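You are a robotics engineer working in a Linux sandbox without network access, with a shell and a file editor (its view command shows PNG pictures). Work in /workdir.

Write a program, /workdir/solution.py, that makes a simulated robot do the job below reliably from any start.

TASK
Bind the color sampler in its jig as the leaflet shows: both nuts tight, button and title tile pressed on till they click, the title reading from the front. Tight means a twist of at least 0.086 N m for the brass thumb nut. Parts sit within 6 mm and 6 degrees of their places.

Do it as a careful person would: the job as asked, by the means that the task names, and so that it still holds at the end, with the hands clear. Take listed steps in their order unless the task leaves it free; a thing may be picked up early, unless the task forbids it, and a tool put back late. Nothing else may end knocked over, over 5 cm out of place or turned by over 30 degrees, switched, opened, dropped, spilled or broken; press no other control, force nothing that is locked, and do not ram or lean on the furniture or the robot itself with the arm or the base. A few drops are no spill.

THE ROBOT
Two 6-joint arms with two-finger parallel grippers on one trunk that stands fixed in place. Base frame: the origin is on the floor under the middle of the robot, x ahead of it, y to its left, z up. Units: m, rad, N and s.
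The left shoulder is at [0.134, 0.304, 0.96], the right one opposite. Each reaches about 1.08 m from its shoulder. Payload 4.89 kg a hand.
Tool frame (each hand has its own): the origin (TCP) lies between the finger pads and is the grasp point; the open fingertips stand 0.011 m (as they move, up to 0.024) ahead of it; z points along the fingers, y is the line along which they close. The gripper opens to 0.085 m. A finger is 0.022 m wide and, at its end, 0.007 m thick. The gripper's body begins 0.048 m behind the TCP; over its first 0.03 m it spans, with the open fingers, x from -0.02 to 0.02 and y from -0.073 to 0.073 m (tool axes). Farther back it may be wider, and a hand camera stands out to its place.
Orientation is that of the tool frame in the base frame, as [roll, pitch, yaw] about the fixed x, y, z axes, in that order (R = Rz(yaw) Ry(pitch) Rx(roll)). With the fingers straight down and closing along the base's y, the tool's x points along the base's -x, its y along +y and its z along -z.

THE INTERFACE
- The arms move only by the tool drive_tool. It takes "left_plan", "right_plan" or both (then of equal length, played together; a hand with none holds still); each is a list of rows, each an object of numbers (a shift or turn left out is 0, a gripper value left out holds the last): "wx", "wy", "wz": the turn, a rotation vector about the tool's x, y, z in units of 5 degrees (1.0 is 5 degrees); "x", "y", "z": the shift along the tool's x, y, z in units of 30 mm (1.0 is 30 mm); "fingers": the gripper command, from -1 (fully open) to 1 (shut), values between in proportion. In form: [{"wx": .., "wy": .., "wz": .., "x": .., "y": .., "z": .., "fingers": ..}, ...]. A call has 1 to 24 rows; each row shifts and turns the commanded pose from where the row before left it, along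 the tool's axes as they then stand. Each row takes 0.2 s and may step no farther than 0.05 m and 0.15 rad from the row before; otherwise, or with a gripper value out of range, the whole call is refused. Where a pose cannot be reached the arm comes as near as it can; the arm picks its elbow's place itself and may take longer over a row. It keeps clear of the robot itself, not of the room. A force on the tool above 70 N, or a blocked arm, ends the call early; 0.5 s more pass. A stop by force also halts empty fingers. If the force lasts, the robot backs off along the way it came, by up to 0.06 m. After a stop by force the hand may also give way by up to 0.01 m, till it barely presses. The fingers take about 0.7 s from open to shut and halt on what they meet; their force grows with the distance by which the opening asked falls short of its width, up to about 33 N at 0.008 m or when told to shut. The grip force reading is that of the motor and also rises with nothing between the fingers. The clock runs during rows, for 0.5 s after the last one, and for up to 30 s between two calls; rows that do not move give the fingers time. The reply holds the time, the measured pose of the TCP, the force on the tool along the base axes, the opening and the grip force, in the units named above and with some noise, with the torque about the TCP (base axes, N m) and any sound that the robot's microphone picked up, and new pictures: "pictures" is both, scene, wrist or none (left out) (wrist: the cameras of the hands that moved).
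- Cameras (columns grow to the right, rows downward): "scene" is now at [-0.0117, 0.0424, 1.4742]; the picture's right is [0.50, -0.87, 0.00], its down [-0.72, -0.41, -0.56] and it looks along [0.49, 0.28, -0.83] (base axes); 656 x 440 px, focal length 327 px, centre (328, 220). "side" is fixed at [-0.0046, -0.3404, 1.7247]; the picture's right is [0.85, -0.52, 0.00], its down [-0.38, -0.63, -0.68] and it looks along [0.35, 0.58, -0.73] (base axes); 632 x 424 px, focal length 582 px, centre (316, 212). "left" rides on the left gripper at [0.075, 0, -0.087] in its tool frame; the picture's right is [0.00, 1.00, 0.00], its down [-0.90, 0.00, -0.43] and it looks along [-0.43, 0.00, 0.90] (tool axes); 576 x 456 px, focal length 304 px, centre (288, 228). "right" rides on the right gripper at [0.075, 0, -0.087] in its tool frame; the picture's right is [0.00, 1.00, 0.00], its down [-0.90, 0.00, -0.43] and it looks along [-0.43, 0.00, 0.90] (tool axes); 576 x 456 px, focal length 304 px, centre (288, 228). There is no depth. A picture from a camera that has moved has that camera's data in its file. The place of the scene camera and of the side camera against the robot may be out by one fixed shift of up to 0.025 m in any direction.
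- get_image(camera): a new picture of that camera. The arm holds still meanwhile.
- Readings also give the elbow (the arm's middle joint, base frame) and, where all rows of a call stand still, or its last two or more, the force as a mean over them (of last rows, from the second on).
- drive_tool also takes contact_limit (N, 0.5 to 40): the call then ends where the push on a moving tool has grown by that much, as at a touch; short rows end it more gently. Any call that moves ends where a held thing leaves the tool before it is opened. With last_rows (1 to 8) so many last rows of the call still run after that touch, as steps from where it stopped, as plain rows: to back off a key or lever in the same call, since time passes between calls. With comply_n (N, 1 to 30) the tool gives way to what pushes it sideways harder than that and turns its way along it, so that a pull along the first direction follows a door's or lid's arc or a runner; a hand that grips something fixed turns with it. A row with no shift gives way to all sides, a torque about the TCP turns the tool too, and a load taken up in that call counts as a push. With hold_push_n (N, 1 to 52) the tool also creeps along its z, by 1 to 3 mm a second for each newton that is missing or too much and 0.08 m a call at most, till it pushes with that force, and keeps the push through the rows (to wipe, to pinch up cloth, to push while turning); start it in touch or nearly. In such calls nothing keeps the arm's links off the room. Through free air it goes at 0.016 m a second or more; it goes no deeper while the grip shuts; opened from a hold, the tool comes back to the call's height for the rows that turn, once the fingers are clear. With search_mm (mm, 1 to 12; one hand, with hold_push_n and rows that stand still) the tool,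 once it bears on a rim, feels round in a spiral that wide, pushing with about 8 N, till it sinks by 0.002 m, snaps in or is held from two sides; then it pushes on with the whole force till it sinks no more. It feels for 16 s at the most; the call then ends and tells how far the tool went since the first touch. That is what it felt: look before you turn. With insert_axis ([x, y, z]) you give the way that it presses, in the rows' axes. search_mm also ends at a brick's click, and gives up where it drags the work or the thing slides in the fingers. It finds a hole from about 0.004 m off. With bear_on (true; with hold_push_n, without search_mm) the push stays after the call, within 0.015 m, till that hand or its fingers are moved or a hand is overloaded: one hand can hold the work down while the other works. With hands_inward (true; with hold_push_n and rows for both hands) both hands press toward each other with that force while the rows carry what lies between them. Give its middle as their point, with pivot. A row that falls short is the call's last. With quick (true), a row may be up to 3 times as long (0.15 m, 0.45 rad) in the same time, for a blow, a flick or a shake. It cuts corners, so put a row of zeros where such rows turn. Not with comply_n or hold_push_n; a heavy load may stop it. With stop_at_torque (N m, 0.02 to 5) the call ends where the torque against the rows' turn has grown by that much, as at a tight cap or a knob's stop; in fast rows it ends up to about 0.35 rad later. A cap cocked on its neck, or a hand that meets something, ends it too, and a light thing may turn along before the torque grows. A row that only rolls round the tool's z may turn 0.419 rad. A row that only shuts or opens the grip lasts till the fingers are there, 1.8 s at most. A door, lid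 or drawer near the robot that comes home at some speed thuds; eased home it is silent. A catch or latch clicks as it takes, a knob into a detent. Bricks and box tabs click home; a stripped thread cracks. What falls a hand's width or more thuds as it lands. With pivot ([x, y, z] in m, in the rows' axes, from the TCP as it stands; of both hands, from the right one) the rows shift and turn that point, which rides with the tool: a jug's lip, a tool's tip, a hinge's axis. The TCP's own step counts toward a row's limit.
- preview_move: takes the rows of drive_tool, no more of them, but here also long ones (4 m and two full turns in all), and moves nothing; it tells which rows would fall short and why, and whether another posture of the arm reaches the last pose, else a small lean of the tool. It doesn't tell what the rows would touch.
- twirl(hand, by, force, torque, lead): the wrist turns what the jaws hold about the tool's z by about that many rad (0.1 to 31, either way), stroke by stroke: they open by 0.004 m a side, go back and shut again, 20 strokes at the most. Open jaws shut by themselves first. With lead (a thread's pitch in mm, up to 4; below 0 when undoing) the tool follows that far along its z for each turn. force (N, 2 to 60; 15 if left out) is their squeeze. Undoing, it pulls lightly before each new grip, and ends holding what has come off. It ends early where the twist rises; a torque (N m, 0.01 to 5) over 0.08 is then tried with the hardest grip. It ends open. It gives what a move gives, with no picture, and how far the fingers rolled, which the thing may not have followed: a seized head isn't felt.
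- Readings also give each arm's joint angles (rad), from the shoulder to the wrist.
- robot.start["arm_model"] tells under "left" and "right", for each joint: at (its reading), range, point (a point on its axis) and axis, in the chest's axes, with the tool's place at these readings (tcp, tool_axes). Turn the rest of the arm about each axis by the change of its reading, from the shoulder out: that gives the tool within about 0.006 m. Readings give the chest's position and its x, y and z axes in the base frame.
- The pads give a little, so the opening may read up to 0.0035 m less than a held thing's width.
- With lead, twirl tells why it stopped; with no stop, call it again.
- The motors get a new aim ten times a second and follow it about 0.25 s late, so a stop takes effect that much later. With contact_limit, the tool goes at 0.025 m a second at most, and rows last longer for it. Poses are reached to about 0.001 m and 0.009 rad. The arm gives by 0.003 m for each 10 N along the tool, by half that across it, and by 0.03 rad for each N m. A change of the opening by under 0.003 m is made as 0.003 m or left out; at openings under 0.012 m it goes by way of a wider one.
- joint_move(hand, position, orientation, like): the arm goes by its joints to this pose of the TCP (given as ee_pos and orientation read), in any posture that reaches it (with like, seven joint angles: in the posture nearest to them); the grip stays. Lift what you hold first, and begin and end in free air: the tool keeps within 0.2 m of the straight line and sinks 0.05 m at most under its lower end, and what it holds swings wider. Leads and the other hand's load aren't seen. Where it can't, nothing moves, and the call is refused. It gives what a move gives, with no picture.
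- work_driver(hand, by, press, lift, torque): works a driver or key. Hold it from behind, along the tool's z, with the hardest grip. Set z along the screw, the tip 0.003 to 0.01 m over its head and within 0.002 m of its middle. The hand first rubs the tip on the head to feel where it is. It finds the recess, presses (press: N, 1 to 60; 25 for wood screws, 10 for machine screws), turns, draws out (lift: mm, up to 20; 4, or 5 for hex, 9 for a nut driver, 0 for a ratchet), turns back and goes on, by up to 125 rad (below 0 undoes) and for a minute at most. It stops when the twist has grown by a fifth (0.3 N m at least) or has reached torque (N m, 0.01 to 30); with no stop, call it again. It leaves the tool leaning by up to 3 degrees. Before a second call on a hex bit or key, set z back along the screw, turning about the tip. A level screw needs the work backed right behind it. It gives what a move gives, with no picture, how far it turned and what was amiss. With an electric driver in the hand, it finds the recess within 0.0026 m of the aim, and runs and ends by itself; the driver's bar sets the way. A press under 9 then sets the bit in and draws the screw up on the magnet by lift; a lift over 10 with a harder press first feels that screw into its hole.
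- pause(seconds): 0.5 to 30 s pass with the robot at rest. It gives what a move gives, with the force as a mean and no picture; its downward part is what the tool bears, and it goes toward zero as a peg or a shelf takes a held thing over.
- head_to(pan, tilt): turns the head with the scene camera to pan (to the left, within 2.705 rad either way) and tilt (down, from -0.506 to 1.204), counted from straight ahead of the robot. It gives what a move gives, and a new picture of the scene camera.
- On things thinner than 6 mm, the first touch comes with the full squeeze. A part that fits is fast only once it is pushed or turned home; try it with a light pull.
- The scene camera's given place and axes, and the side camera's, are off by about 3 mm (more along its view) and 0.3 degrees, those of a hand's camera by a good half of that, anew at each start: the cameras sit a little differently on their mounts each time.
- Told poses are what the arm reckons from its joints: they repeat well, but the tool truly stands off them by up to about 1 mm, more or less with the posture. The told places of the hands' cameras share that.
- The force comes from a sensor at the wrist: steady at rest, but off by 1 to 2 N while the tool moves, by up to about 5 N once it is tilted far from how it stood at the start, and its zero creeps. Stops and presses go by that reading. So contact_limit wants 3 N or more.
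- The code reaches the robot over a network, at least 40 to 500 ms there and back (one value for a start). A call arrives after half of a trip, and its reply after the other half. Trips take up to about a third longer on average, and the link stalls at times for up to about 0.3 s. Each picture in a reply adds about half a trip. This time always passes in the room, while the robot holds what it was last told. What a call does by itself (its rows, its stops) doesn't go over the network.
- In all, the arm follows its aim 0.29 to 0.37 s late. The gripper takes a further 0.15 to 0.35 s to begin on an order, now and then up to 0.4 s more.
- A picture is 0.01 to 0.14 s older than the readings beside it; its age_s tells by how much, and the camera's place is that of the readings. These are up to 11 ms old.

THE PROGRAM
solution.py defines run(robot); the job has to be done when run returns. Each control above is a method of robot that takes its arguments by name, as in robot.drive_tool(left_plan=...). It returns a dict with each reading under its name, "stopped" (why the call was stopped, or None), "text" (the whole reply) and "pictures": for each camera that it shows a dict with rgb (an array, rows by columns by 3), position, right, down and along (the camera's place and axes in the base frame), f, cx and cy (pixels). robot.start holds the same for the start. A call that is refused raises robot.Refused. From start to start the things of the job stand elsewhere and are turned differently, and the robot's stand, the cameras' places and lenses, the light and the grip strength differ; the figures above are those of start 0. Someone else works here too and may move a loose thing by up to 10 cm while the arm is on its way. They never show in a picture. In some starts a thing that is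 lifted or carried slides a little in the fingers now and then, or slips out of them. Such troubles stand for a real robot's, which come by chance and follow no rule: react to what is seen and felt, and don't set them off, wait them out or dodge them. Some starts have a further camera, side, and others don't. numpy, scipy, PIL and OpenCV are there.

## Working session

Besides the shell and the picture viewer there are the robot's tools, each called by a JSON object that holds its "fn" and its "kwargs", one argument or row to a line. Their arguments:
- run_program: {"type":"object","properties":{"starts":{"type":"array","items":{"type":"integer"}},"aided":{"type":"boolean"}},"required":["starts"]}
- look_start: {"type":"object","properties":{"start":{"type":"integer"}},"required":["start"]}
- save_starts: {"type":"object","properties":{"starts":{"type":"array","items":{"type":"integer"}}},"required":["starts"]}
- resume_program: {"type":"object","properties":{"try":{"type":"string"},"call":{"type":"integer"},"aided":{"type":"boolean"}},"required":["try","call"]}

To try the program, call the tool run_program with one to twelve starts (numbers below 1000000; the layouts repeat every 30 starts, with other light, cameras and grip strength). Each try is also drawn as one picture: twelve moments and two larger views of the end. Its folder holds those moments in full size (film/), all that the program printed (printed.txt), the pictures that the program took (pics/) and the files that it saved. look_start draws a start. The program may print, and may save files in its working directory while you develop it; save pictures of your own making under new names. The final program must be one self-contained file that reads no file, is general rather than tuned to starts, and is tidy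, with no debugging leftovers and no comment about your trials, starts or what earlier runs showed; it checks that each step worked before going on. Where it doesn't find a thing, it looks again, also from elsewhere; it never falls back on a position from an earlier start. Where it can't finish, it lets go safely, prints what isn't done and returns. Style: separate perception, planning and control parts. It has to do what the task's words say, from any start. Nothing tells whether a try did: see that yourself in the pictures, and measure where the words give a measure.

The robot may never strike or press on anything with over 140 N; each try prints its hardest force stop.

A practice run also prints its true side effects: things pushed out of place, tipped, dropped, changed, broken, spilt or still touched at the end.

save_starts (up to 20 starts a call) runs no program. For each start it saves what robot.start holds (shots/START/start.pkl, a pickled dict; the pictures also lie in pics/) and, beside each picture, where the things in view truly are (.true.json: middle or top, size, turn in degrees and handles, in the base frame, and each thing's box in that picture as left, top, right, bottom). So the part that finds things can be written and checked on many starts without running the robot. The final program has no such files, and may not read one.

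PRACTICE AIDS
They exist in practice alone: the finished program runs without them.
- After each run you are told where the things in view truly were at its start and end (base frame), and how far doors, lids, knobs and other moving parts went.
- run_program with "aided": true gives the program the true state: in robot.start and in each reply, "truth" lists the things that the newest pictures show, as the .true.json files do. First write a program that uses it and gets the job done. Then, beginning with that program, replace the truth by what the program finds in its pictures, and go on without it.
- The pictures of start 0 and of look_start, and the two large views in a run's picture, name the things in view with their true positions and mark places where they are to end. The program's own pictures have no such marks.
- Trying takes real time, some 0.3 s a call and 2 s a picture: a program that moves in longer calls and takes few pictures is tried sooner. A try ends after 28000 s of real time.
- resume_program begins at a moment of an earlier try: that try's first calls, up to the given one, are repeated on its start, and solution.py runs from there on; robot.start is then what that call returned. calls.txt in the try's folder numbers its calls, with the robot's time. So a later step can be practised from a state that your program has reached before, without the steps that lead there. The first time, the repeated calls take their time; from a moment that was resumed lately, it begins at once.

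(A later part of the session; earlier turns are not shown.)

```bash
cd /workdir; mkdir -p dev view; cat > dev/mont.py <<'E'
import sys,cv2,numpy as np
def mont(ims,cols,out,labels=None):
    h=max(i.shape[0] for i in ims);w=max(i.shape[1] for i in ims)
    rows=(len(ims)+cols-1)//cols
    M=np.zeros((rows*h,cols*w,3),np.uint8)
    for k,i in enumerate(ims):
        if i.ndim==2: i=cv2.cvtColor(i,cv2.COLOR_GRAY2BGR)
        r,c=divmod(k,cols);M[r*h:r*h+i.shape[0],c*w:c*w+i.shape[1]]=i
        if labels: cv2.putText(M,str(labels[k]),(c*w+4,r*h+16),0,0.55,(0,255,255),2)
    cv2.imwrite(out,M)
if __name__=='__main__':
    out=sys.argv[1];cols=int(sys.argv[2]);fs=sys.argv[3:]
    mont([cv2.imread(f) for f in fs],cols,out,['/'.join(f.split('/')[-3:]) for f in fs])
E
python3 - <<'E'
import json,pickle,glob
for s in range(30):
    d=pickle.load(open(f'shots/{s}/start.pkl','rb'))
    T={}
    for f in glob.glob(f'shots/{s}/pics/*.true.json'):
        for t in json.load(open(f))['things']:
            T[(t['name'],tuple(t['centre']))]=t
    print(s,list(d['pictures']),d['left_ee_pos'],d['right_ee_pos'],d['head pan, tilt'],d['chest position'], d['left_orientation'],d['right_orientation'])
    print('   ',' | '.join(f"{k[0].split()[0]} {k[1][0]:.2f},{k[1][1]:.2f},{k[1][2]:.3f},{t['yaw']:.0f}" for k,t in sorted(T.items())))
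E
python3 dev/mont.py view/a.png 3 shots/{0,1,2,3,4,5,6,7,8}/pics/000_scene.png
```

```text
0 ['scene', 'right', 'left', 'side'] [0.5212, 0.5545, 1.0088] [0.3639, -0.3929, 0.9642] [0.52, 0.97] [0.0, -0.0, 0.96] [3.142, 0.0, -3.14] [-3.142, 0.0, 3.141]
    black 0.55,0.08,0.758,-90 | blue 0.46,0.64,0.757,-84 | brass 0.47,0.48,0.745,-88 | brass 0.55,0.41,0.745,-12 | cream 0.35,0.33,0.755,-90 | cream 0.36,0.38,0.755,-101 | cream 0.36,0.24,0.755,-95 | cream 0.36,0.47,0.755,-90 | cream 0.36,0.43,0.755,-96 | green 0.37,0.10,0.757,-98 | green 0.54,-0.28,1.122,-90 | orange 0.46,0.07,0.757,-89 | red 0.55,0.64,0.757,-87 | teal 0.56,0.27,0.745,-103 | title 0.44,0.22,0.744,-106 | yellow 0.34,0.67,0.757,-95
1 ['scene', 'right', 'left', 'side'] [0.5441, 0.5686, 0.9837] [0.364, -0.3932, 0.9646] [0.457, 0.981] [0.0002, 0.0, 0.9602] [-3.14, 0.0, -3.14] [3.141, 0.0, 3.14]
    black 0.55,0.03,0.758,-90 | black 0.54,-0.37,1.088,-90 | blue 0.46,0.60,0.757,-93 | brass 0.42,0.41,0.745,-63 | brass 0.51,0.43,0.745,-86 | cream 0.36,0.19,0.755,-89 | cream 0.36,0.26,0.755,-94 | cream 0.36,0.32,0.755,-88 | cream 0.36,0.36,0.755,-91 | cream 0.36,0.44,0.755,-86 | green 0.35,0.04,0.757,-94 | orange 0.45,0.03,0.757,-96 | red 0.55,0.60,0.757,-90 | teal 0.42,0.23,0.745,-123 | title 0.43,0.16,0.744,-84 | yellow 0.36,0.59,0.757,-94
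2 ['scene', 'right', 'left', 'side'] [0.4779, 0.5527, 1.0005] [0.3638, -0.3933, 0.9644] [0.496, 0.979] [-0.0002, 0.0001, 0.9601] [-3.142, 0.0, -3.141] [-3.14, 0.0, 3.141]
    black 0.55,0.03,0.758,-90 | blue 0.46,0.61,0.757,-91 | brass 0.49,0.48,0.745,-101 | brass 0.55,0.46,0.745,-149 | cream 0.36,0.20,0.755,-90 | cream 0.36,0.42,0.755,-90 | cream 0.36,0.25,0.755,-91 | cream 0.36,0.33,0.755,-83 | cream 0.36,0.38,0.755,-84 | green 0.35,0.02,0.757,-91 | green 0.54,-0.33,1.122,-90 | orange 0.46,0.03,0.757,-90 | red 0.55,0.60,0.757,-90 | teal 0.43,0.28,0.745,-71 | title 0.47,0.15,0.744,-101 | yellow 0.34,0.60,0.757,-89
3 ['scene', 'right', 'left', 'side'] [0.4457, 0.5383, 1.0736] [0.3638, -0.3928, 0.9645] [0.529, 0.967] [0.0, -0.0001, 0.96] [3.141, 0.002, 3.141] [3.141, 0.002, -3.141]
    black 0.55,0.03,0.758,-90 | black 0.54,-0.37,1.088,-90 | blue 0.47,0.61,0.757,-82 | brass 0.49,0.46,0.745,-105 | brass 0.56,0.48,0.745,-79 | cream 0.36,0.33,0.755,-87 | cream 0.36,0.20,0.755,-90 | cream 0.36,0.26,0.755,-90 | cream 0.36,0.37,0.755,-90 | cream 0.36,0.42,0.755,-94 | green 0.35,0.01,0.757,-87 | orange 0.43,0.01,0.757,-89 | red 0.57,0.62,0.757,-93 | teal 0.42,0.24,0.745,-62 | title 0.41,0.14,0.744,-52 | yellow 0.35,0.59,0.757,-81
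4 ['scene', 'right', 'left', 'side'] [0.4878, 0.6309, 1.0442] [0.3638, -0.393, 0.9644] [0.693, 1.012] [-0.0, 0.0001, 0.96] [3.141, -0.002, 3.14] [-3.141, 0.0, -3.141]
    black 0.55,0.03,0.758,-90 | blue 0.45,0.60,0.757,-83 | brass 0.41,0.47,0.745,-119 | brass 0.55,0.45,0.745,-129 | cream 0.35,0.25,0.755,-92 | cream 0.36,0.31,0.755,-84 | cream 0.36,0.42,0.755,-90 | cream 0.36,0.20,0.755,-80 | cream 0.37,0.38,0.755,-90 | green 0.36,0.01,0.757,-99 | green 0.54,-0.33,1.122,-90 | orange 0.46,0.02,0.757,-90 | red 0.55,0.60,0.757,-90 | teal 0.56,0.16,0.745,-91 | title 0.44,0.16,0.744,-59 | yellow 0.35,0.61,0.757,-97
5 ['scene', 'right', 'left', 'side'] [0.3976, 0.5105, 1.0792] [0.3635, -0.3929, 0.9644] [0.553, 0.991] [-0.0001, -0.0002, 0.9598] [3.142, 0.0, 3.141] [-3.141, 0.0, -3.141]
    black 0.55,0.03,0.758,-90 | black 0.54,-0.37,1.088,-90 | blue 0.43,0.61,0.757,-88 | brass 0.41,0.47,0.745,-108 | brass 0.48,0.46,0.745,-121 | cream 0.36,0.31,0.755,-93 | cream 0.36,0.37,0.755,-93 | cream 0.36,0.20,0.755,-86 | cream 0.36,0.26,0.755,-100 | cream 0.36,0.42,0.755,-90 | green 0.35,0.03,0.757,-91 | orange 0.44,0.01,0.757,-97 | red 0.55,0.60,0.757,-90 | teal 0.56,0.28,0.745,-100 | title 0.43,0.14,0.744,-55 | yellow 0.32,0.58,0.756,-88
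6 ['scene', 'right', 'left', 'side'] [0.4689, 0.6326, 1.0401] [0.3638, -0.3928, 0.9643] [0.469, 0.99] [0.0, 0.0001, 0.9599] [3.14, 0.0, 3.138] [3.142, 0.0, 3.141]
    black 0.55,0.03,0.758,-90 | black 0.54,-0.37,1.088,-90 | blue 0.47,0.59,0.757,-88 | brass 0.49,0.46,0.745,-115 | brass 0.56,0.37,0.745,-57 | cream 0.36,0.36,0.755,-96 | cream 0.36,0.25,0.755,-86 | cream 0.36,0.32,0.755,-90 | cream 0.36,0.42,0.755,-90 | cream 0.36,0.20,0.755,-90 | green 0.32,0.04,0.757,-91 | orange 0.45,0.02,0.757,-87 | red 0.55,0.60,0.757,-90 | teal 0.52,0.19,0.745,-72 | title 0.45,0.16,0.744,133 | yellow 0.36,0.61,0.757,-86
7 ['scene', 'right', 'left', 'side'] [0.4806, 0.5106, 1.0769] [0.3644, -0.3934, 0.9642] [0.346, 0.951] [-0.0002, 0.0001, 0.96] [3.141, 0.0, 3.141] [3.142, 0.0, 3.138]
    black 0.55,0.03,0.758,-90 | black 0.54,-0.37,1.088,-90 | blue 0.48,0.61,0.757,-84 | brass 0.42,0.48,0.745,-17 | brass 0.55,0.37,0.745,-116 | cream 0.35,0.32,0.755,-87 | cream 0.35,0.26,0.755,-89 | cream 0.36,0.20,0.755,-90 | cream 0.36,0.37,0.755,-90 | cream 0.36,0.42,0.755,-90 | green 0.36,0.01,0.757,-78 | orange 0.47,0.02,0.757,-87 | red 0.62,0.59,0.743,-96 | teal 0.53,0.19,0.745,-113 | title 0.46,0.16,0.744,1 | yellow 0.34,0.58,0.757,-94
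8 ['scene', 'right', 'left', 'side'] [0.4085, 0.5007, 1.0834] [0.3638, -0.3928, 0.9636] [0.501, 0.983] [-0.0001, -0.0002, 0.9601] [-3.14, 0.0, 3.138] [3.138, -0.005, 3.138]
    black 0.55,0.03,0.758,-89 | black 0.53,-0.25,1.083,-90 | blue 0.46,0.60,0.757,-84 | brass 0.44,0.47,0.745,-117 | brass 0.57,0.48,0.745,-67 | cream 0.36,0.38,0.755,-84 | cream 0.36,0.26,0.755,-98 | cream 0.36,0.42,0.755,-90 | cream 0.36,0.20,0.755,-94 | cream 0.37,0.33,0.755,-87 | green 0.35,0.04,0.757,-84 | orange 0.45,0.02,0.757,-88 | red 0.55,0.60,0.757,-90 | teal 0.50,0.18,0.745,-175 | title 0.44,0.17,0.744,-75 | yellow 0.36,0.62,0.757,-95
9 ['scene', 'right', 'left', 'side'] [0.4064, 0.4621, 1.0814] [0.3641, -0.3929, 0.9646] [0.529, 0.96] [-0.0, -0.0001, 0.9599] [-3.141, 0.0, -3.141] [-3.141, 0.002, -3.14]
    black 0.55,0.08,0.758,-90 | blue 0.45,0.66,0.757,-88 | brass 0.43,0.49,0.745,-168 | brass 0.56,0.49,0.745,-54 | cream 0.36,0.25,0.755,-90 | cream 0.36,0.31,0.755,-90 | cream 0.36,0.42,0.755,-90 | cream 0.36,0.35,0.755,-96 | cream 0.36,0.48,0.755,-96 | green 0.34,0.07,0.757,-98 | green 0.54,-0.28,1.122,-90 | orange 0.47,0.08,0.757,-93 | red 0.55,0.66,0.757,-81 | teal 0.57,0.23,0.745,-59 | title 0.45,0.22,0.744,-109 | yellow 0.36,0.66,0.757,-88
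10 ['scene', 'right', 'left', 'side'] [0.4151, 0.6277, 0.9913] [0.3639, -0.3922, 0.9637] [0.515, 0.977] [0.0, 0.0001, 0.96] [3.141, 0.0, 3.141] [3.141, -0.002, -3.138]
    black 0.55,0.03,0.758,-90 | black 0.54,-0.37,1.088,-90 | blue 0.48,0.60,0.757,-83 | brass 0.39,0.47,0.745,-109 | brass 0.42,0.43,0.745,-85 | cream 0.36,0.37,0.755,-89 | cream 0.36,0.43,0.755,-93 | cream 0.36,0.20,0.755,-90 | cream 0.36,0.33,0.755,-87 | cream 0.37,0.25,0.755,-92 | green 0.33,0.01,0.757,-84 | orange 0.43,0.01,0.757,-91 | red 0.60,0.63,0.754,-72 | teal 0.47,0.14,0.745,-84 | title 0.41,0.14,0.744,-60 | yellow 0.35,0.60,0.757,-85
11 ['scene', 'right', 'left', 'side'] [0.3231, 0.4587, 1.0712] [0.3635, -0.3927, 0.9644] [0.386, 0.991] [-0.0001, 0.0, 0.9601] [-3.141, 0.0, 3.141] [3.141, 0.002, -3.14]
    black 0.55,-0.02,0.758,-90 | black 0.53,-0.30,1.083,-90 | blue 0.46,0.54,0.757,-91 | brass 0.56,0.45,0.745,125 | brass 0.58,0.41,0.745,-95 | cream 0.36,0.15,0.755,-90 | cream 0.36,0.23,0.755,-102 | cream 0.36,0.39,0.755,-83 | cream 0.36,0.34,0.755,-95 | cream 0.37,0.29,0.755,-91 | green 0.33,-0.00,0.757,-85 | orange 0.43,-0.01,0.757,-88 | red 0.54,0.56,0.757,-90 | teal 0.56,0.13,0.745,83 | title 0.49,0.12,0.744,-90 | yellow 0.35,0.55,0.757,-96
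12 ['scene', 'right', 'left', 'side'] [0.3687, 0.5335, 1.0296] [0.364, -0.3927, 0.9642] [0.443, 0.955] [-0.0001, -0.0002, 0.9602] [-3.14, 0.0, 3.141] [3.142, 0.0, 3.141]
    black 0.55,0.03,0.758,-90 | black 0.54,-0.37,1.088,-90 | blue 0.50,0.60,0.757,-83 | brass 0.42,0.51,0.745,-169 | brass 0.53,0.46,0.745,-72 | cream 0.36,0.31,0.755,-85 | cream 0.36,0.42,0.755,-86 | cream 0.36,0.25,0.755,-82 | cream 0.36,0.37,0.755,-88 | cream 0.36,0.20,0.755,-93 | green 0.34,0.02,0.757,-92 | orange 0.44,0.01,0.757,-91 | red 0.60,0.61,0.753,-96 | teal 0.50,0.18,0.745,-60 | title 0.44,0.14,0.744,-85 | yellow 0.34,0.62,0.757,-101
13 ['scene', 'right', 'left', 'side'] [0.4135, 0.4974, 1.0377] [0.3639, -0.3928, 0.9645] [0.62, 1.014] [-0.0, -0.0, 0.9601] [3.14, 0.0, 3.14] [3.141, 0.002, -3.141]
    black 0.55,0.03,0.758,-90 | black 0.54,-0.37,1.088,-90 | blue 0.45,0.61,0.757,-92 | brass 0.47,0.47,0.745,105 | brass 0.57,0.42,0.745,-70 | cream 0.36,0.36,0.755,-87 | cream 0.36,0.26,0.755,-85 | cream 0.36,0.20,0.755,-90 | cream 0.36,0.32,0.755,-90 | cream 0.36,0.42,0.755,-90 | green 0.35,0.01,0.757,-84 | orange 0.47,0.02,0.757,-89 | red 0.54,0.59,0.757,-96 | teal 0.49,0.19,0.745,-113 | title 0.43,0.15,0.744,-94 | yellow 0.33,0.59,0.757,-84
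14 ['scene', 'right', 'left', 'side'] [0.5255, 0.5699, 1.0317] [0.3636, -0.3927, 0.964] [0.452, 0.946] [0.0001, -0.0001, 0.9601] [-3.141, 0.0, -3.142] [-3.142, 0.0, -3.141]
    black 0.55,0.03,0.758,-90 | blue 0.46,0.60,0.757,-85 | brass 0.45,0.46,0.745,20 | brass 0.56,0.33,0.745,-97 | cream 0.36,0.26,0.755,-88 | cream 0.36,0.31,0.755,-86 | cream 0.36,0.43,0.755,-85 | cream 0.36,0.38,0.755,-90 | cream 0.36,0.20,0.755,-96 | green 0.36,0.04,0.757,-85 | green 0.54,-0.33,1.122,-90 | orange 0.45,0.02,0.757,-88 | red 0.59,0.62,0.757,-81 | teal 0.57,0.18,0.745,-93 | title 0.43,0.16,0.744,-103 | yellow 0.36,0.61,0.757,-88
15 ['scene', 'right', 'left', 'side'] [0.4091, 0.4764, 0.9927] [0.364, -0.3932, 0.9649] [0.473, 0.988] [0.0002, 0.0001, 0.9599] [3.141, 0.0, 3.141] [3.142, 0.0, 3.141]
    black 0.55,0.03,0.758,-90 | black 0.54,-0.37,1.088,-90 | blue 0.45,0.59,0.757,-91 | brass 0.48,0.47,0.745,-67 | brass 0.56,0.36,0.745,-67 | cream 0.36,0.26,0.755,-82 | cream 0.36,0.36,0.755,-90 | cream 0.36,0.20,0.755,-90 | cream 0.36,0.32,0.755,-90 | cream 0.36,0.42,0.755,-90 | green 0.36,0.02,0.757,-82 | orange 0.45,0.02,0.757,-96 | red 0.56,0.59,0.757,-90 | teal 0.42,0.26,0.745,-85 | title 0.46,0.16,0.744,-65 | yellow 0.35,0.61,0.757,-81
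16 ['scene', 'right', 'left', 'side'] [0.479, 0.496, 1.0617] [0.3635, -0.3932, 0.9644] [0.456, 0.97] [-0.0, 0.0001, 0.9599] [3.141, 0.002, 3.141] [-3.141, -0.002, -3.14]
    black 0.55,0.03,0.758,-90 | blue 0.46,0.60,0.757,-87 | brass 0.53,0.51,0.745,121 | brass 0.58,0.51,0.745,-73 | cream 0.35,0.39,0.755,-89 | cream 0.36,0.32,0.755,-93 | cream 0.36,0.20,0.755,-90 | cream 0.36,0.25,0.755,-95 | cream 0.36,0.43,0.755,-93 | green 0.35,0.03,0.757,-105 | green 0.54,-0.33,1.122,-90 | orange 0.46,0.04,0.757,-93 | red 0.64,0.61,0.743,-97 | teal 0.58,0.14,0.745,-14 | title 0.44,0.15,0.744,-69 | yellow 0.35,0.59,0.757,-94
17 ['scene', 'right', 'left', 'side'] [0.3691, 0.4742, 1.0475] [0.3639, -0.3927, 0.9642] [0.527, 1.011] [0.0001, 0.0001, 0.96] [-3.142, 0.0, -3.141] [3.141, 0.0, -3.141]
    black 0.55,-0.02,0.758,-90 | black 0.53,-0.30,1.083,-90 | blue 0.46,0.55,0.757,-90 | brass 0.41,0.45,0.745,-146 | brass 0.56,0.37,0.745,-86 | cream 0.35,0.38,0.755,-94 | cream 0.36,0.20,0.755,-90 | cream 0.36,0.15,0.755,-90 | cream 0.36,0.27,0.755,-90 | cream 0.36,0.31,0.755,-101 | green 0.32,0.00,0.756,-90 | orange 0.44,-0.03,0.757,-103 | red 0.56,0.56,0.757,-89 | teal 0.55,0.10,0.745,-101 | title 0.44,0.12,0.744,-90 | yellow 0.34,0.56,0.757,-79
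18 ['scene', 'right', 'left', 'side'] [0.4375, 0.5032, 1.023] [0.3636, -0.3933, 0.9641] [0.492, 0.986] [-0.0, -0.0001, 0.9599] [3.142, 0.0, 3.141] [-3.14, 0.0, 3.14]
    black 0.55,0.03,0.758,-90 | black 0.54,-0.37,1.088,-90 | blue 0.46,0.61,0.757,-92 | brass 0.41,0.41,0.745,-85 | brass 0.51,0.44,0.745,-17 | cream 0.36,0.37,0.755,-93 | cream 0.36,0.26,0.755,-90 | cream 0.36,0.42,0.755,-90 | cream 0.36,0.20,0.755,-77 | cream 0.36,0.30,0.755,-86 | green 0.33,0.04,0.757,-97 | orange 0.42,0.02,0.757,-90 | red 0.55,0.59,0.757,-88 | teal 0.56,0.24,0.745,-98 | title 0.47,0.15,0.744,-108 | yellow 0.35,0.61,0.757,-99
19 ['scene', 'right', 'left', 'side'] [0.4129, 0.4898, 1.0034] [0.3736, -0.2019, 0.9643] [0.572, 0.962] [0.0001, 0.0, 0.9601] [-3.14, 0.0, -3.14] [3.141, 0.0, 3.141]
    black 0.55,0.13,0.758,-90 | black 0.53,-0.15,1.083,-90 | blue 0.45,0.70,0.757,-89 | brass 0.47,0.59,0.745,-85 | brass 0.55,0.52,0.745,-93 | cream 0.36,0.42,0.755,-87 | cream 0.36,0.30,0.755,-90 | cream 0.36,0.47,0.755,-90 | cream 0.36,0.53,0.755,-90 | cream 0.36,0.35,0.755,-88 | green 0.35,0.13,0.757,-79 | orange 0.46,0.12,0.757,-89 | red 0.55,0.70,0.757,-90 | teal 0.55,0.29,0.745,-136 | title 0.44,0.28,0.744,-98 | yellow 0.35,0.70,0.757,-93
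20 ['scene', 'right', 'left', 'side'] [0.3977, 0.5257, 1.09] [0.3636, -0.3931, 0.9643] [0.539, 0.953] [-0.0001, -0.0001, 0.96] [-3.141, 0.002, -3.142] [3.141, 0.0, 3.141]
    black 0.55,0.08,0.758,-90 | black 0.54,-0.32,1.088,-90 | blue 0.45,0.63,0.757,-88 | brass 0.31,0.45,0.745,-91 | brass 0.46,0.50,0.745,-106 | cream 0.35,0.32,0.755,-91 | cream 0.36,0.42,0.755,-90 | cream 0.36,0.47,0.755,-90 | cream 0.36,0.24,0.755,-81 | cream 0.37,0.37,0.755,-94 | green 0.35,0.09,0.757,-84 | orange 0.45,0.08,0.757,-92 | red 0.55,0.65,0.757,-90 | teal 0.54,0.22,0.745,-57 | title 0.45,0.21,0.744,-103 | yellow 0.35,0.63,0.757,-83
21 ['scene', 'right', 'left', 'side'] [0.4823, 0.6143, 1.0495] [0.3637, -0.3927, 0.9641] [0.492, 0.986] [-0.0001, -0.0001, 0.96] [3.14, 0.002, -3.141] [-3.141, 0.0, -3.141]
    black 0.55,0.03,0.758,-90 | black 0.54,-0.37,1.088,-90 | blue 0.46,0.59,0.757,-90 | brass 0.42,0.46,0.745,-92 | brass 0.50,0.47,0.745,-118 | cream 0.35,0.31,0.755,-90 | cream 0.35,0.20,0.755,-90 | cream 0.36,0.26,0.755,-90 | cream 0.36,0.38,0.755,-98 | cream 0.36,0.42,0.755,-90 | green 0.35,0.04,0.757,-85 | orange 0.44,0.02,0.757,-96 | red 0.55,0.60,0.757,-90 | teal 0.51,0.15,0.745,-67 | title 0.45,0.17,0.744,-81 | yellow 0.34,0.59,0.757,-85
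22 ['scene', 'right', 'left', 'side'] [0.4799, 0.5196, 1.0713] [0.3639, -0.3932, 0.9644] [0.332, 0.948] [-0.0002, -0.0002, 0.96] [3.141, 0.0, -3.142] [-3.142, 0.002, 3.142]
    black 0.55,0.03,0.758,-90 | black 0.54,-0.37,1.088,-90 | blue 0.46,0.60,0.757,-97 | brass 0.35,0.48,0.745,-45 | brass 0.42,0.45,0.745,-72 | cream 0.35,0.20,0.755,-94 | cream 0.36,0.32,0.755,-83 | cream 0.36,0.37,0.755,-85 | cream 0.36,0.27,0.755,-89 | cream 0.37,0.43,0.755,-87 | green 0.36,0.02,0.757,-93 | orange 0.44,0.02,0.757,-86 | red 0.55,0.60,0.757,-87 | teal 0.50,0.15,0.745,-78 | title 0.43,0.18,0.744,-76 | yellow 0.36,0.61,0.757,-97
23 ['scene', 'right', 'left', 'side'] [0.4199, 0.4781, 0.9857] [0.3631, -0.393, 0.9637] [0.501, 0.981] [0.0001, -0.0, 0.96] [-3.142, 0.0, -3.141] [-3.141, -0.002, -3.14]
    black 0.55,0.03,0.758,-90 | black 0.54,-0.37,1.088,-90 | blue 0.43,0.60,0.757,-90 | brass 0.39,0.48,0.745,-125 | brass 0.43,0.38,0.745,-106 | cream 0.35,0.26,0.755,-96 | cream 0.35,0.42,0.755,-90 | cream 0.36,0.38,0.755,-83 | cream 0.36,0.31,0.755,-93 | cream 0.36,0.19,0.755,-90 | green 0.37,0.04,0.757,-100 | orange 0.47,0.03,0.757,-91 | red 0.55,0.59,0.757,-94 | teal 0.52,0.17,0.745,-171 | title 0.47,0.16,0.744,-81 | yellow 0.33,0.58,0.757,-91
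24 ['scene', 'right', 'left', 'side'] [0.3528, 0.4913, 1.0556] [0.364, -0.3932, 0.9646] [0.639, 0.969] [0.0001, -0.0002, 0.96] [3.142, 0.0, 3.142] [3.141, 0.003, 3.14]
    black 0.55,0.08,0.758,-90 | black 0.54,-0.32,1.088,-90 | blue 0.42,0.65,0.757,-86 | brass 0.39,0.52,0.745,-102 | brass 0.50,0.52,0.745,-82 | cream 0.36,0.48,0.755,-107 | cream 0.36,0.42,0.755,-81 | cream 0.36,0.30,0.755,-91 | cream 0.36,0.37,0.755,-78 | cream 0.36,0.25,0.755,-83 | green 0.35,0.09,0.757,-101 | orange 0.46,0.07,0.757,-84 | red 0.56,0.65,0.757,-90 | teal 0.51,0.21,0.745,-117 | title 0.45,0.20,0.744,-155 | yellow 0.33,0.65,0.757,-93
25 ['scene', 'right', 'left', 'side'] [0.3961, 0.4572, 1.003] [0.3632, -0.3933, 0.9645] [0.511, 1.002] [-0.0001, 0.0, 0.9601] [-3.142, 0.0, -3.142] [-3.141, 0.002, 3.14]
    black 0.55,-0.02,0.758,-90 | black 0.53,-0.30,1.083,-90 | blue 0.45,0.53,0.757,-92 | brass 0.46,0.39,0.745,-125 | brass 0.52,0.38,0.745,-128 | cream 0.36,0.27,0.755,-85 | cream 0.36,0.38,0.755,-90 | cream 0.36,0.14,0.755,-83 | cream 0.36,0.22,0.755,-92 | cream 0.36,0.32,0.755,-93 | green 0.35,-0.00,0.757,-97 | orange 0.44,-0.02,0.757,-91 | red 0.55,0.55,0.757,-90 | teal 0.53,0.14,0.745,-53 | title 0.44,0.11,0.744,-70 | yellow 0.36,0.55,0.757,-96
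26 ['scene', 'right', 'left', 'side'] [0.4152, 0.4513, 1.0745] [0.3639, -0.3927, 0.9645] [0.543, 0.981] [-0.0001, 0.0, 0.9601] [3.141, 0.0, 3.142] [3.141, 0.0, -3.141]
    black 0.55,0.03,0.758,-90 | blue 0.48,0.61,0.757,-96 | brass 0.42,0.45,0.745,-109 | brass 0.56,0.50,0.745,-55 | cream 0.36,0.36,0.755,-100 | cream 0.36,0.32,0.755,-90 | cream 0.36,0.42,0.755,-90 | cream 0.36,0.25,0.755,-86 | cream 0.37,0.20,0.755,-89 | green 0.34,0.04,0.757,-99 | green 0.54,-0.33,1.122,-90 | orange 0.45,0.03,0.757,-86 | red 0.58,0.62,0.757,-85 | teal 0.53,0.14,0.745,76 | title 0.45,0.16,0.744,-90 | yellow 0.36,0.58,0.757,-89
27 ['scene', 'right', 'left', 'side'] [0.3989, 0.5975, 1.0608] [0.3642, -0.3934, 0.9645] [0.485, 0.963] [0.0, 0.0001, 0.9602] [3.142, 0.002, -3.14] [-3.142, 0.0, 3.14]
    black 0.55,-0.02,0.758,-90 | black 0.53,-0.30,1.083,-90 | blue 0.45,0.55,0.757,-92 | brass 0.42,0.42,0.745,-179 | brass 0.56,0.39,0.745,-53 | cream 0.36,0.26,0.755,-86 | cream 0.36,0.15,0.755,-90 | cream 0.36,0.21,0.755,-90 | cream 0.36,0.38,0.755,-90 | cream 0.36,0.33,0.755,-87 | green 0.36,0.00,0.757,-93 | orange 0.45,-0.04,0.757,-93 | red 0.64,0.56,0.743,-105 | teal 0.52,0.11,0.745,-56 | title 0.45,0.13,0.744,-71 | yellow 0.36,0.54,0.757,-93
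28 ['scene', 'right', 'left', 'side'] [0.5288, 0.6092, 0.9868] [0.3637, -0.3928, 0.9644] [0.489, 0.937] [0.0, -0.0001, 0.9601] [3.141, 0.0, 3.14] [-3.141, 0.0, 3.142]
    black 0.55,0.03,0.758,-90 | blue 0.47,0.60,0.757,-93 | brass 0.44,0.49,0.745,-118 | brass 0.58,0.40,0.745,63 | cream 0.35,0.26,0.755,-94 | cream 0.35,0.30,0.755,-91 | cream 0.35,0.19,0.755,-84 | cream 0.36,0.44,0.755,-84 | cream 0.36,0.38,0.755,-95 | green 0.35,0.03,0.757,-87 | green 0.54,-0.33,1.122,-90 | orange 0.44,0.03,0.757,-97 | red 0.59,0.62,0.755,-83 | teal 0.54,0.18,0.745,-111 | title 0.45,0.17,0.744,32 | yellow 0.34,0.60,0.757,-97
29 ['scene', 'right', 'left', 'side'] [0.4869, 0.5413, 1.0857] [0.3642, -0.3926, 0.9643] [0.466, 0.99] [-0.0001, 0.0, 0.96] [3.142, 0.0, 3.141] [3.142, 0.002, 3.142]
    black 0.55,0.03,0.758,-90 | black 0.54,-0.37,1.088,-90 | blue 0.45,0.58,0.757,-89 | brass 0.54,0.50,0.745,-99 | brass 0.56,0.40,0.745,61 | cream 0.36,0.36,0.755,-88 | cream 0.36,0.20,0.755,-90 | cream 0.36,0.42,0.755,-90 | cream 0.36,0.27,0.755,-89 | cream 0.37,0.32,0.755,-90 | green 0.34,0.04,0.757,-85 | orange 0.44,0.02,0.757,-99 | red 0.54,0.61,0.757,-87 | teal 0.52,0.18,0.745,-62 | title 0.46,0.15,0.744,-93 | yellow 0.35,0.62,0.757,-105
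```

View /workdir/view/a.png

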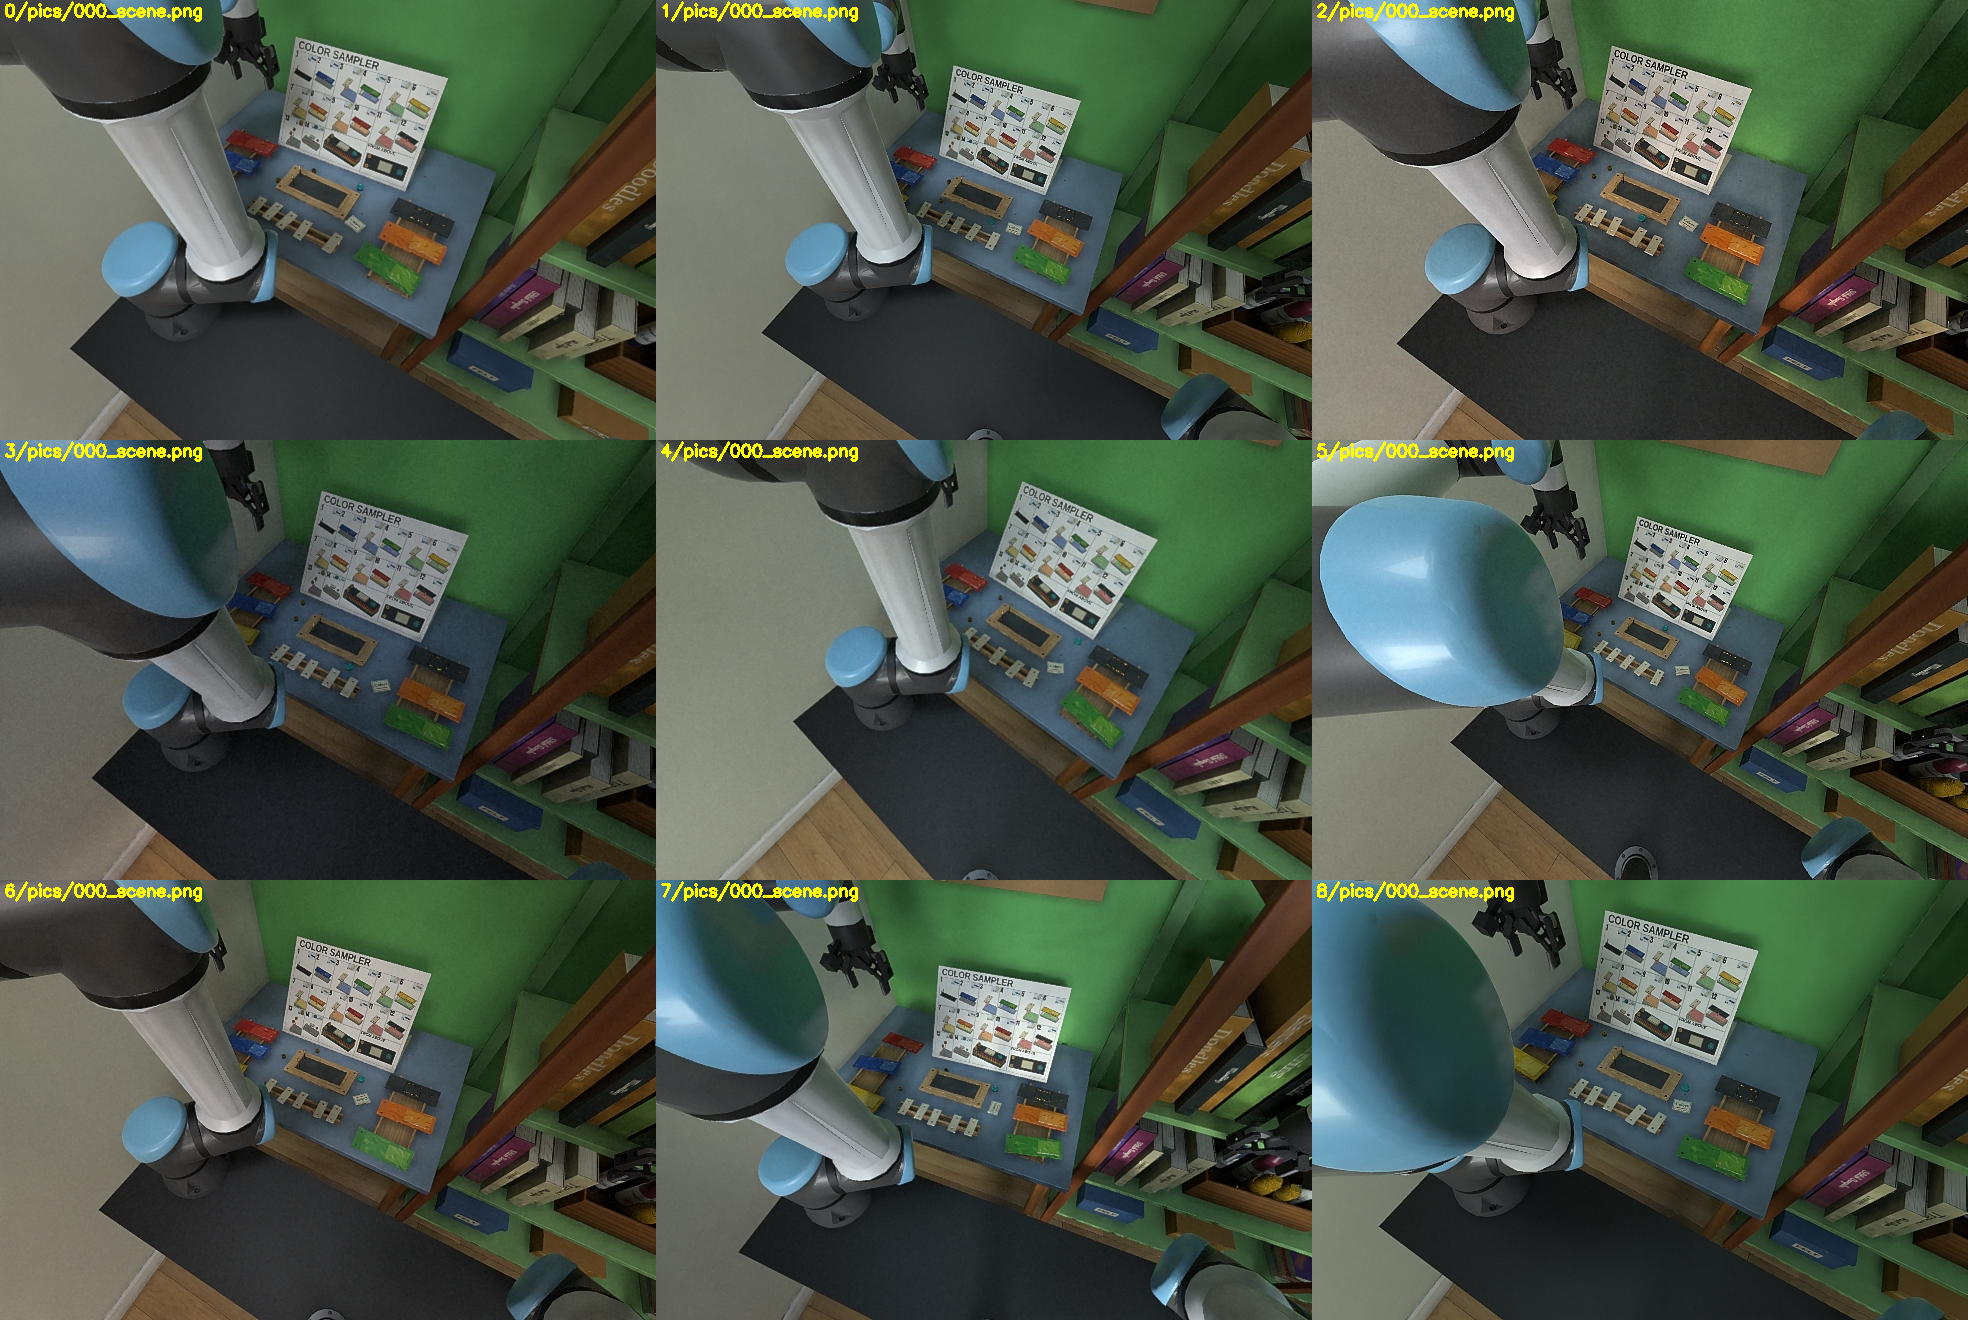

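```bash
cd /workdir; cat > dev/base.py <<'E'
import numpy as np, pickle, json
from scipy.spatial.transform import Rotation as Rot
def pose(r):
    return np.array(r['left_ee_pos']), Rot.from_euler('xyz', r['left_orientation']).as_matrix()
def down(yaw=0.0, pitch=0.0):
    return Rot.from_euler('z',yaw).as_matrix()@Rot.from_euler('y',-pitch).as_matrix()@np.diag([-1.,1,-1])
class A:
    def __init__(s,robot):
        s.robot=robot; s.r=robot.start; s.g=-1; s.log=[]
    def go(s,p,R,step=0.04,rstep=0.13,**kw):
        p0,R0=pose(s.r); p=np.array(p,float)
        rv=Rot.from_matrix(R0.T@R).as_rotvec()
        n=max(1,int(np.ceil(max(np.linalg.norm(p-p0)/step,np.linalg.norm(rv)/rstep))))
        rows=[]
        for i in range(n):
            Ri=R0@Rot.from_rotvec(rv*i/n).as_matrix()
            d=Ri.T@(p-p0)/n/0.03; w=rv/n/np.radians(5)
            rows.append(dict(x=d[0],y=d[1],z=d[2],wx=w[0],wy=w[1],wz=w[2],fingers=s.g))
        rows=[{k:float(v) for k,v in r.items()} for r in rows]
        while rows:
            s.r=s.robot.drive_tool(left_plan=rows[:24],**kw); rows=rows[24:]
            if s.r['stopped']: print('stopped',s.r['stopped']); break
        p1,R1=pose(s.r)
        print('go',p.round(4),'err',((p1-p)*1000).round(2),Rot.from_matrix(R1@R.T).as_rotvec().round(4),'t',s.r['t'],s.r['left_joint angles'])
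        return s.r
    def pic(s,cam='left'):
        r=s.robot.get_image(camera=cam); s.log.append(r); return r
    def save(s):
        pickle.dump(s.log,open('log.pkl','wb'))
E
cat dev/base.py > solution.py; cat >> solution.py <<'E'
def run(robot):
    a=A(robot)
    print([m for m in dir(robot) if not m.startswith('_')])
    p,R=pose(a.r)
    a.go([0.42,0.36,p[2]],down()); a.pic(); a.pic('scene')
    a.go([0.50,0.36,0.95],down(0,0.7)); a.pic()
    a.go([0.58,0.44,0.96],down(0,0.7)); a.pic()
    a.go([0.58,0.28,0.96],down(0,0.7)); a.pic()
    a.go([0.55,0.28,0.86],down(0,0.7)); a.pic()
    a.go([0.55,0.44,0.86],down(0,0.7)); a.pic()
    a.go([0.47,0.36,0.86],down()); a.pic()
    a.go([0.47,0.36,0.80],down()); a.pic()
    a.go([0.47,0.43,0.80],down()); a.pic()
    a.go([0.37,0.43,0.80],down()); a.pic()
    a.go([0.44,0.22,0.79],down()); a.pic()
    a.go([0.55,0.08,0.80],down()); a.pic()
    a.go([0.44,0.08,0.82],down()); a.pic()
    a.go([0.44,0.36,0.86],down(0,-0.44)); a.pic()
    a.go([0.44,0.64,0.86],down(0,0)); a.pic()
    print(a.r['text'])
    print(a.log[-1].keys(), a.log[-1]['text'], a.log[-1].get('truth'))
    a.save()
E
```

```text
(no output)
```

{"fn": "run_program", "kwargs": {
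  "starts": [0],
  "aided": true
}}

```text
start 0: the program ran to its end; ended at 40 s after 31 calls; force stops 0; side effects: none; picture: runs/003_start0/film.png
truly, at the start (base frame, m): blue painted leaf middle [0.458, 0.635, 0.757], turned -84.0 degrees; cream spacer strip middle [0.36, 0.475, 0.755], turned -90.0 degrees; green painted leaf middle [0.367, 0.099, 0.757], turned -98.0 degrees; cream spacer strip middle [0.365, 0.428, 0.755], turned -96.0 degrees; yellow painted leaf middle [0.342, 0.669, 0.757], turned -95.0 degrees; cream spacer strip middle [0.359, 0.38, 0.755], turned -101.0 degrees; orange painted leaf middle [0.46, 0.072, 0.757], turned -89.0 degrees; cream spacer strip middle [0.355, 0.328, 0.755], turned -90.0 degrees; red painted leaf middle [0.546, 0.636, 0.757], turned -87.0 degrees; cream spacer strip middle [0.36, 0.244, 0.755], turned -95.0 degrees; black front cover middle [0.545, 0.08, 0.758], turned -90.0 degrees; brass thumb nut middle [0.551, 0.414, 0.745], turned -12.0 degrees; brass thumb nut middle [0.468, 0.484, 0.745], turned -88.0 degrees; title tile middle [0.444, 0.224, 0.744], turned -106.0 degrees; teal button middle [0.563, 0.269, 0.745], turned -103.0 degrees; green sample album middle [0.539, -0.279, 1.122], turned -90.0 degrees
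truly, at the end (base frame, m): blue painted leaf middle [0.458, 0.635, 0.757], turned -84.0 degrees; cream spacer strip middle [0.36, 0.475, 0.755], turned -90.0 degrees; green painted leaf middle [0.367, 0.099, 0.757], turned -98.0 degrees; cream spacer strip middle [0.365, 0.428, 0.755], turned -96.0 degrees; yellow painted leaf middle [0.342, 0.669, 0.757], turned -95.0 degrees; cream spacer strip middle [0.359, 0.38, 0.755], turned -101.0 degrees; orange painted leaf middle [0.46, 0.072, 0.757], turned -89.0 degrees; cream spacer strip middle [0.355, 0.328, 0.755], turned -90.0 degrees; red painted leaf middle [0.546, 0.636, 0.757], turned -87.0 degrees; cream spacer strip middle [0.36, 0.244, 0.755], turned -95.0 degrees; black front cover middle [0.545, 0.08, 0.758], turned -90.0 degrees; brass thumb nut middle [0.551, 0.414, 0.745], turned -12.0 degrees; brass thumb nut middle [0.468, 0.484, 0.745], turned -88.0 degrees; title tile middle [0.444, 0.224, 0.744], turned -106.0 degrees; teal button middle [0.563, 0.269, 0.745], turned -103.0 degrees; green sample album middle [0.539, -0.279, 1.122], turned -90.0 degrees
001], [0.0, -0.0001, 1.0]]
head pan, tilt: [0.52, 0.97]
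dict_keys(['stopped', 'text', 'taken', 'truth', 'pictures']) taken [{'name': 'blue painted leaf', 'centre': [0.458, 0.635, 0.757], 'size': [0.16, 0.058, 0.006], 'yaw': -84.0, 'tilt': 0, 'foot_top_z': [0.754, 0.76]}, {'name': 'cream spacer strip', 'centre': [0.36, 0.475, 0.755], 'size': [0.024, 0.058, 0.003], 'yaw': -90.0, 'tilt': 0, 'foot_top_z': [0.754, 0.757]}, {'name': 'green painted leaf', 'centre': [0.367, 0.099, 0.757], 'size': [0.16, 0.058, 0.006], 'yaw': -98.0, 'tilt': 0, 'foot_top_z': [0.754, 0.76]}, {'name': 'cream spacer strip', 'centre': [0.365, 0.428, 0.755], 'size': [0.024, 0.058, 0.003], 'yaw': -96.0, 'tilt': 0, 'foot_top_z': [0.754, 0.757]}, {'name': 'yellow painted leaf', 'centre': [0.342, 0.669, 0.757], 'size': [0.16, 0.058, 0.006], 'yaw': -95.0, 'tilt': 0, 'foot_top_z': [0.754, 0.76]}, {'name': 'cream spacer strip', 'centre': [0.359, 0.38, 0.755], 'size': [0.024, 0.058, 0.003], 'yaw': -101.0, 'tilt': 0, 'foot_top_z': [0.754, 0.757]}, {'name': 'orange painted leaf', 'centre': [0.46, 0.072, 0.757], 'size': [0.16, 0.058, 0.006], 'yaw': -89.0, 'tilt': 0, 'foot_top_z': [0.754, 0.76]}, {'name': 'cream spacer strip', 'centre': [0.355, 0.328, 0.755], 'size': [0.024, 0.058, 0.003], 'yaw': -90.0, 'tilt': 0, 'foot_top_z': [0.754, 0.757]}, {'name': 'red painted leaf', 'centre': [0.546, 0.636, 0.757], 'size': [0.16, 0.058, 0.006], 'yaw': -87.0, 'tilt': 0, 'foot_top_z': [0.754, 0.76]}, {'name': 'cream spacer strip', 'centre': [0.36, 0.244, 0.755], 'size': [0.024, 0.058, 0.003], 'yaw': -95.0, 'tilt': 0, 'foot_top_z': [0.754, 0.757]}, {'name': 'black front cover', 'centre': [0.545, 0.08, 0.758], 'size': [0.16, 0.058, 0.009], 'yaw': -90.0, 'tilt': 0, 'foot_top_z': [0.754, 0.763]}, {'name': 'brass thumb nut', 'centre': [0.551, 0.414, 0.745], 'size': [0.014, 0.014, 0.011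], 'yaw': -12.0, 'tilt': 0, 'foot_top_z': [0.74, 0.751]}, {'name': 'brass thumb nut', 'centre': [0.468, 0.484, 0.745], 'size': [0.014, 0.014, 0.011], 'yaw': -88.0, 'tilt': 0, 'foot_top_z': [0.74, 0.751]}, {'name': 'title tile', 'centre': [0.444, 0.224, 0.744], 'size': [0.046, 0.032, 0.008], 'yaw': -106.0, 'tilt': 0, 'foot_top_z': [0.74, 0.748]}, {'name': 'teal button', 'centre': [0.563, 0.269, 0.745], 'size': [0.022, 0.022, 0.01], 'yaw': -103.0, 'tilt': 0, 'foot_top_z': [0.74, 0.749]}, {'name': 'green sample album', 'centre': [0.539, -0.279, 1.122], 'size': [0.043, 0.208, 0.271], 'yaw': -90.0, 'tilt': 0, 'foot_top_z': [0.987, 1.258]}]
```

```bash
cd /workdir; ls runs/003_start0 runs/003_start0/pics | head -70; cut -c1-220 runs/003_start0/printed.txt | head -50; head -5 runs/003_start0/calls.txt; python3 dev/mont.py view/a.png 3 $(ls runs/003_start0/pics/*left.png | head -9);  python3 dev/mont.py view/b.png 3 $(ls runs/003_start0/pics/*left.png | tail -6)
```

```text
runs/003_start0:
calls.txt
film
film.png
log.pkl
pics
printed.txt
solution.py

runs/003_start0/pics:
000_left.json
000_left.png
000_right.json
000_right.png
000_scene.json
000_scene.png
000_side.json
000_side.png
002_left.json
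002_left.png
003_scene.json
003_scene.png
005_left.json
005_left.png
007_left.json
007_left.png
010_left.json
010_left.png
012_left.json
012_left.png
015_left.json
015_left.png
017_left.json
017_left.png
020_left.json
020_left.png
022_left.json
022_left.png
024_left.json
024_left.png
027_left.json
027_left.png
029_left.json
029_left.png
032_left.json
032_left.png
034_left.json
034_left.png
037_left.json
037_left.png
['Refused', 'start']
go [0.42   0.36   1.0088] err [-0.8 -0.5 -0.6] [ 0.0036 -0.002   0.0016] t 2.1 [-0.208, -0.328, 0.0, 2.189, 1.862, 1.574, -0.206]
go [0.5  0.36 0.95] err [0.1 0.1 0.4] [-0.0051  0.002   0.0014] t 5.5 [-0.274, -0.15, 0.0, 2.621, 3.15, 1.393, -0.208]
go [0.58 0.44 0.96] err [0.4 0.  0.1] [ 0.0043 -0.     -0.002 ] t 7.8 [-0.429, 0.021, 0.0, 2.424, 3.098, 1.302, -0.34]
go [0.58 0.28 0.96] err [-0.4 -0.7  0.8] [-0.0027  0.002  -0.0029] t 10.4 [0.016, 0.091, 0.0, 2.356, 3.145, 1.578, 0.012]
go [0.55 0.28 0.86] err [0.2 0.7 0.1] [-0.0003 -0.007   0.0033] t 12.7 [0.017, 0.368, 0.0, 2.499, 3.574, 1.585, 0.016]
go [0.55 0.44 0.86] err [ 0.9 -0.3 -0.4] [ 0.0012  0.005  -0.0026] t 15.4 [-0.469, 0.307, 0.0, 2.576, 3.524, 1.276, -0.374]
go [0.47 0.36 0.86] err [-0.3  0.5  0.3] [-0.0016 -0.003   0.0004] t 18.3 [-0.185, 0.045, 0.0, 2.332, 2.381, 1.569, -0.185]
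go [0.47 0.36 0.8 ] err [ 0.2 -0.8 -0.2] [ 0.0056  0.002  -0.0004] t 20.4 [-0.178, 0.209, 0.0, 2.382, 2.588, 1.576, -0.178]
go [0.47 0.43 0.8 ] err [-0.6  0.3 -1. ] [-0.0066 -0.003   0.0006] t 22.6 [-0.365, 0.197, 0.0, 2.4, 2.599, 1.562, -0.365]
go [0.37 0.43 0.8 ] err [ 0.6 -0.3  0.3] [-0.0016  0.002   0.0004] t 24.8 [-0.478, -0.024, 0.0, 2.656, 2.63, 1.571, -0.478]
go [0.44 0.22 0.79] err [-0.2 -0.4  0. ] [0.0066 0.007  0.0006] t 27.8 [0.171, 0.265, 0.0, 2.344, 2.601, 1.578, 0.173]
go [0.55 0.08 0.8 ] err [-0.3 -0.2  0.8] [ 0.0036 -0.005  -0.0004] t 30.5 [0.382, 0.522, 0.0, 1.866, 2.389, 1.576, 0.382]
go [0.44 0.08 0.82] err [ 0.   1.1 -0.3] [-0.0046 -0.004   0.0006] t 32.8 [0.461, 0.332, 0.0, 2.114, 2.45, 1.567, 0.461]
go [0.44 0.36 0.86] err [0.7 0.5 0. ] [-0.006   0.003   0.0012] t 36.0 [-0.159, 0.194, 0.0, 2.089, 1.843, 1.634, -0.145]
go [0.44 0.64 0.86] err [ 0.6 -0.7  1. ] [-0.0016 -0.002  -0.0036] t 39.0 [-0.834, 0.103, 0.0, 2.262, 2.365, 1.569, -0.838]
t: 39.0
left_ee_pos: [0.4406, 0.6393, 0.861]
left_orientation: [-3.14, 0.002, 3.138]
left_force: [0.0, 0.1, -0.4]
left_ft_torque: [-0.02, 0.0, 0.0]
left_gripper_width: 0.0853
left_finger_force: 0.1
left_joint angles: [-0.834, 0.103, 0.0, 2.262, 2.365, 1.569, -0.838]
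left_elbow: [0.095, 0.448, 1.3829]
right_ee_pos: [0.364, -0.3929, 0.9641]
right_orientation: [-3.142, 0.0, 3.141]
right_force: [0.3, -0.3, 0.0]
right_ft_torque: [0.08, 0.03, 0.04]
right_gripper_width: 0.0853
right_finger_force: 0.0
right_joint angles: [-0.367, -0.478, 0.0, 2.389, 1.911, 1.571, -0.367]
right_elbow: [-0.1202, -0.3432, 1.3369]
left joints allow a turn about the tool's z of: [2.094, -3.84]
chest position: [0.0, -0.0001, 0.96]
chest axes: [[1.0, 0.0001, 0.0], [-0.0001, 1.0, 0.0001], [0.0, -0.0001, 1.0]]
head pan, tilt: [0.52, 0.97]
dict_keys(['stopped', 'text', 'taken', 'truth', 'pictures']) taken [{'name': 'blue painted leaf', 'centre': [0.458, 0.635, 0.757], 'size': [0.16, 0.058, 0.006], 'yaw': -84.0, 'tilt': 0, 'foot_top_z': [0.754, 0.76]}, {'na
1 2.1 s drive_tool
2 2.5 s get_image
3 3.1 s get_image
4 5.5 s drive_tool
5 6.0 s get_image
```

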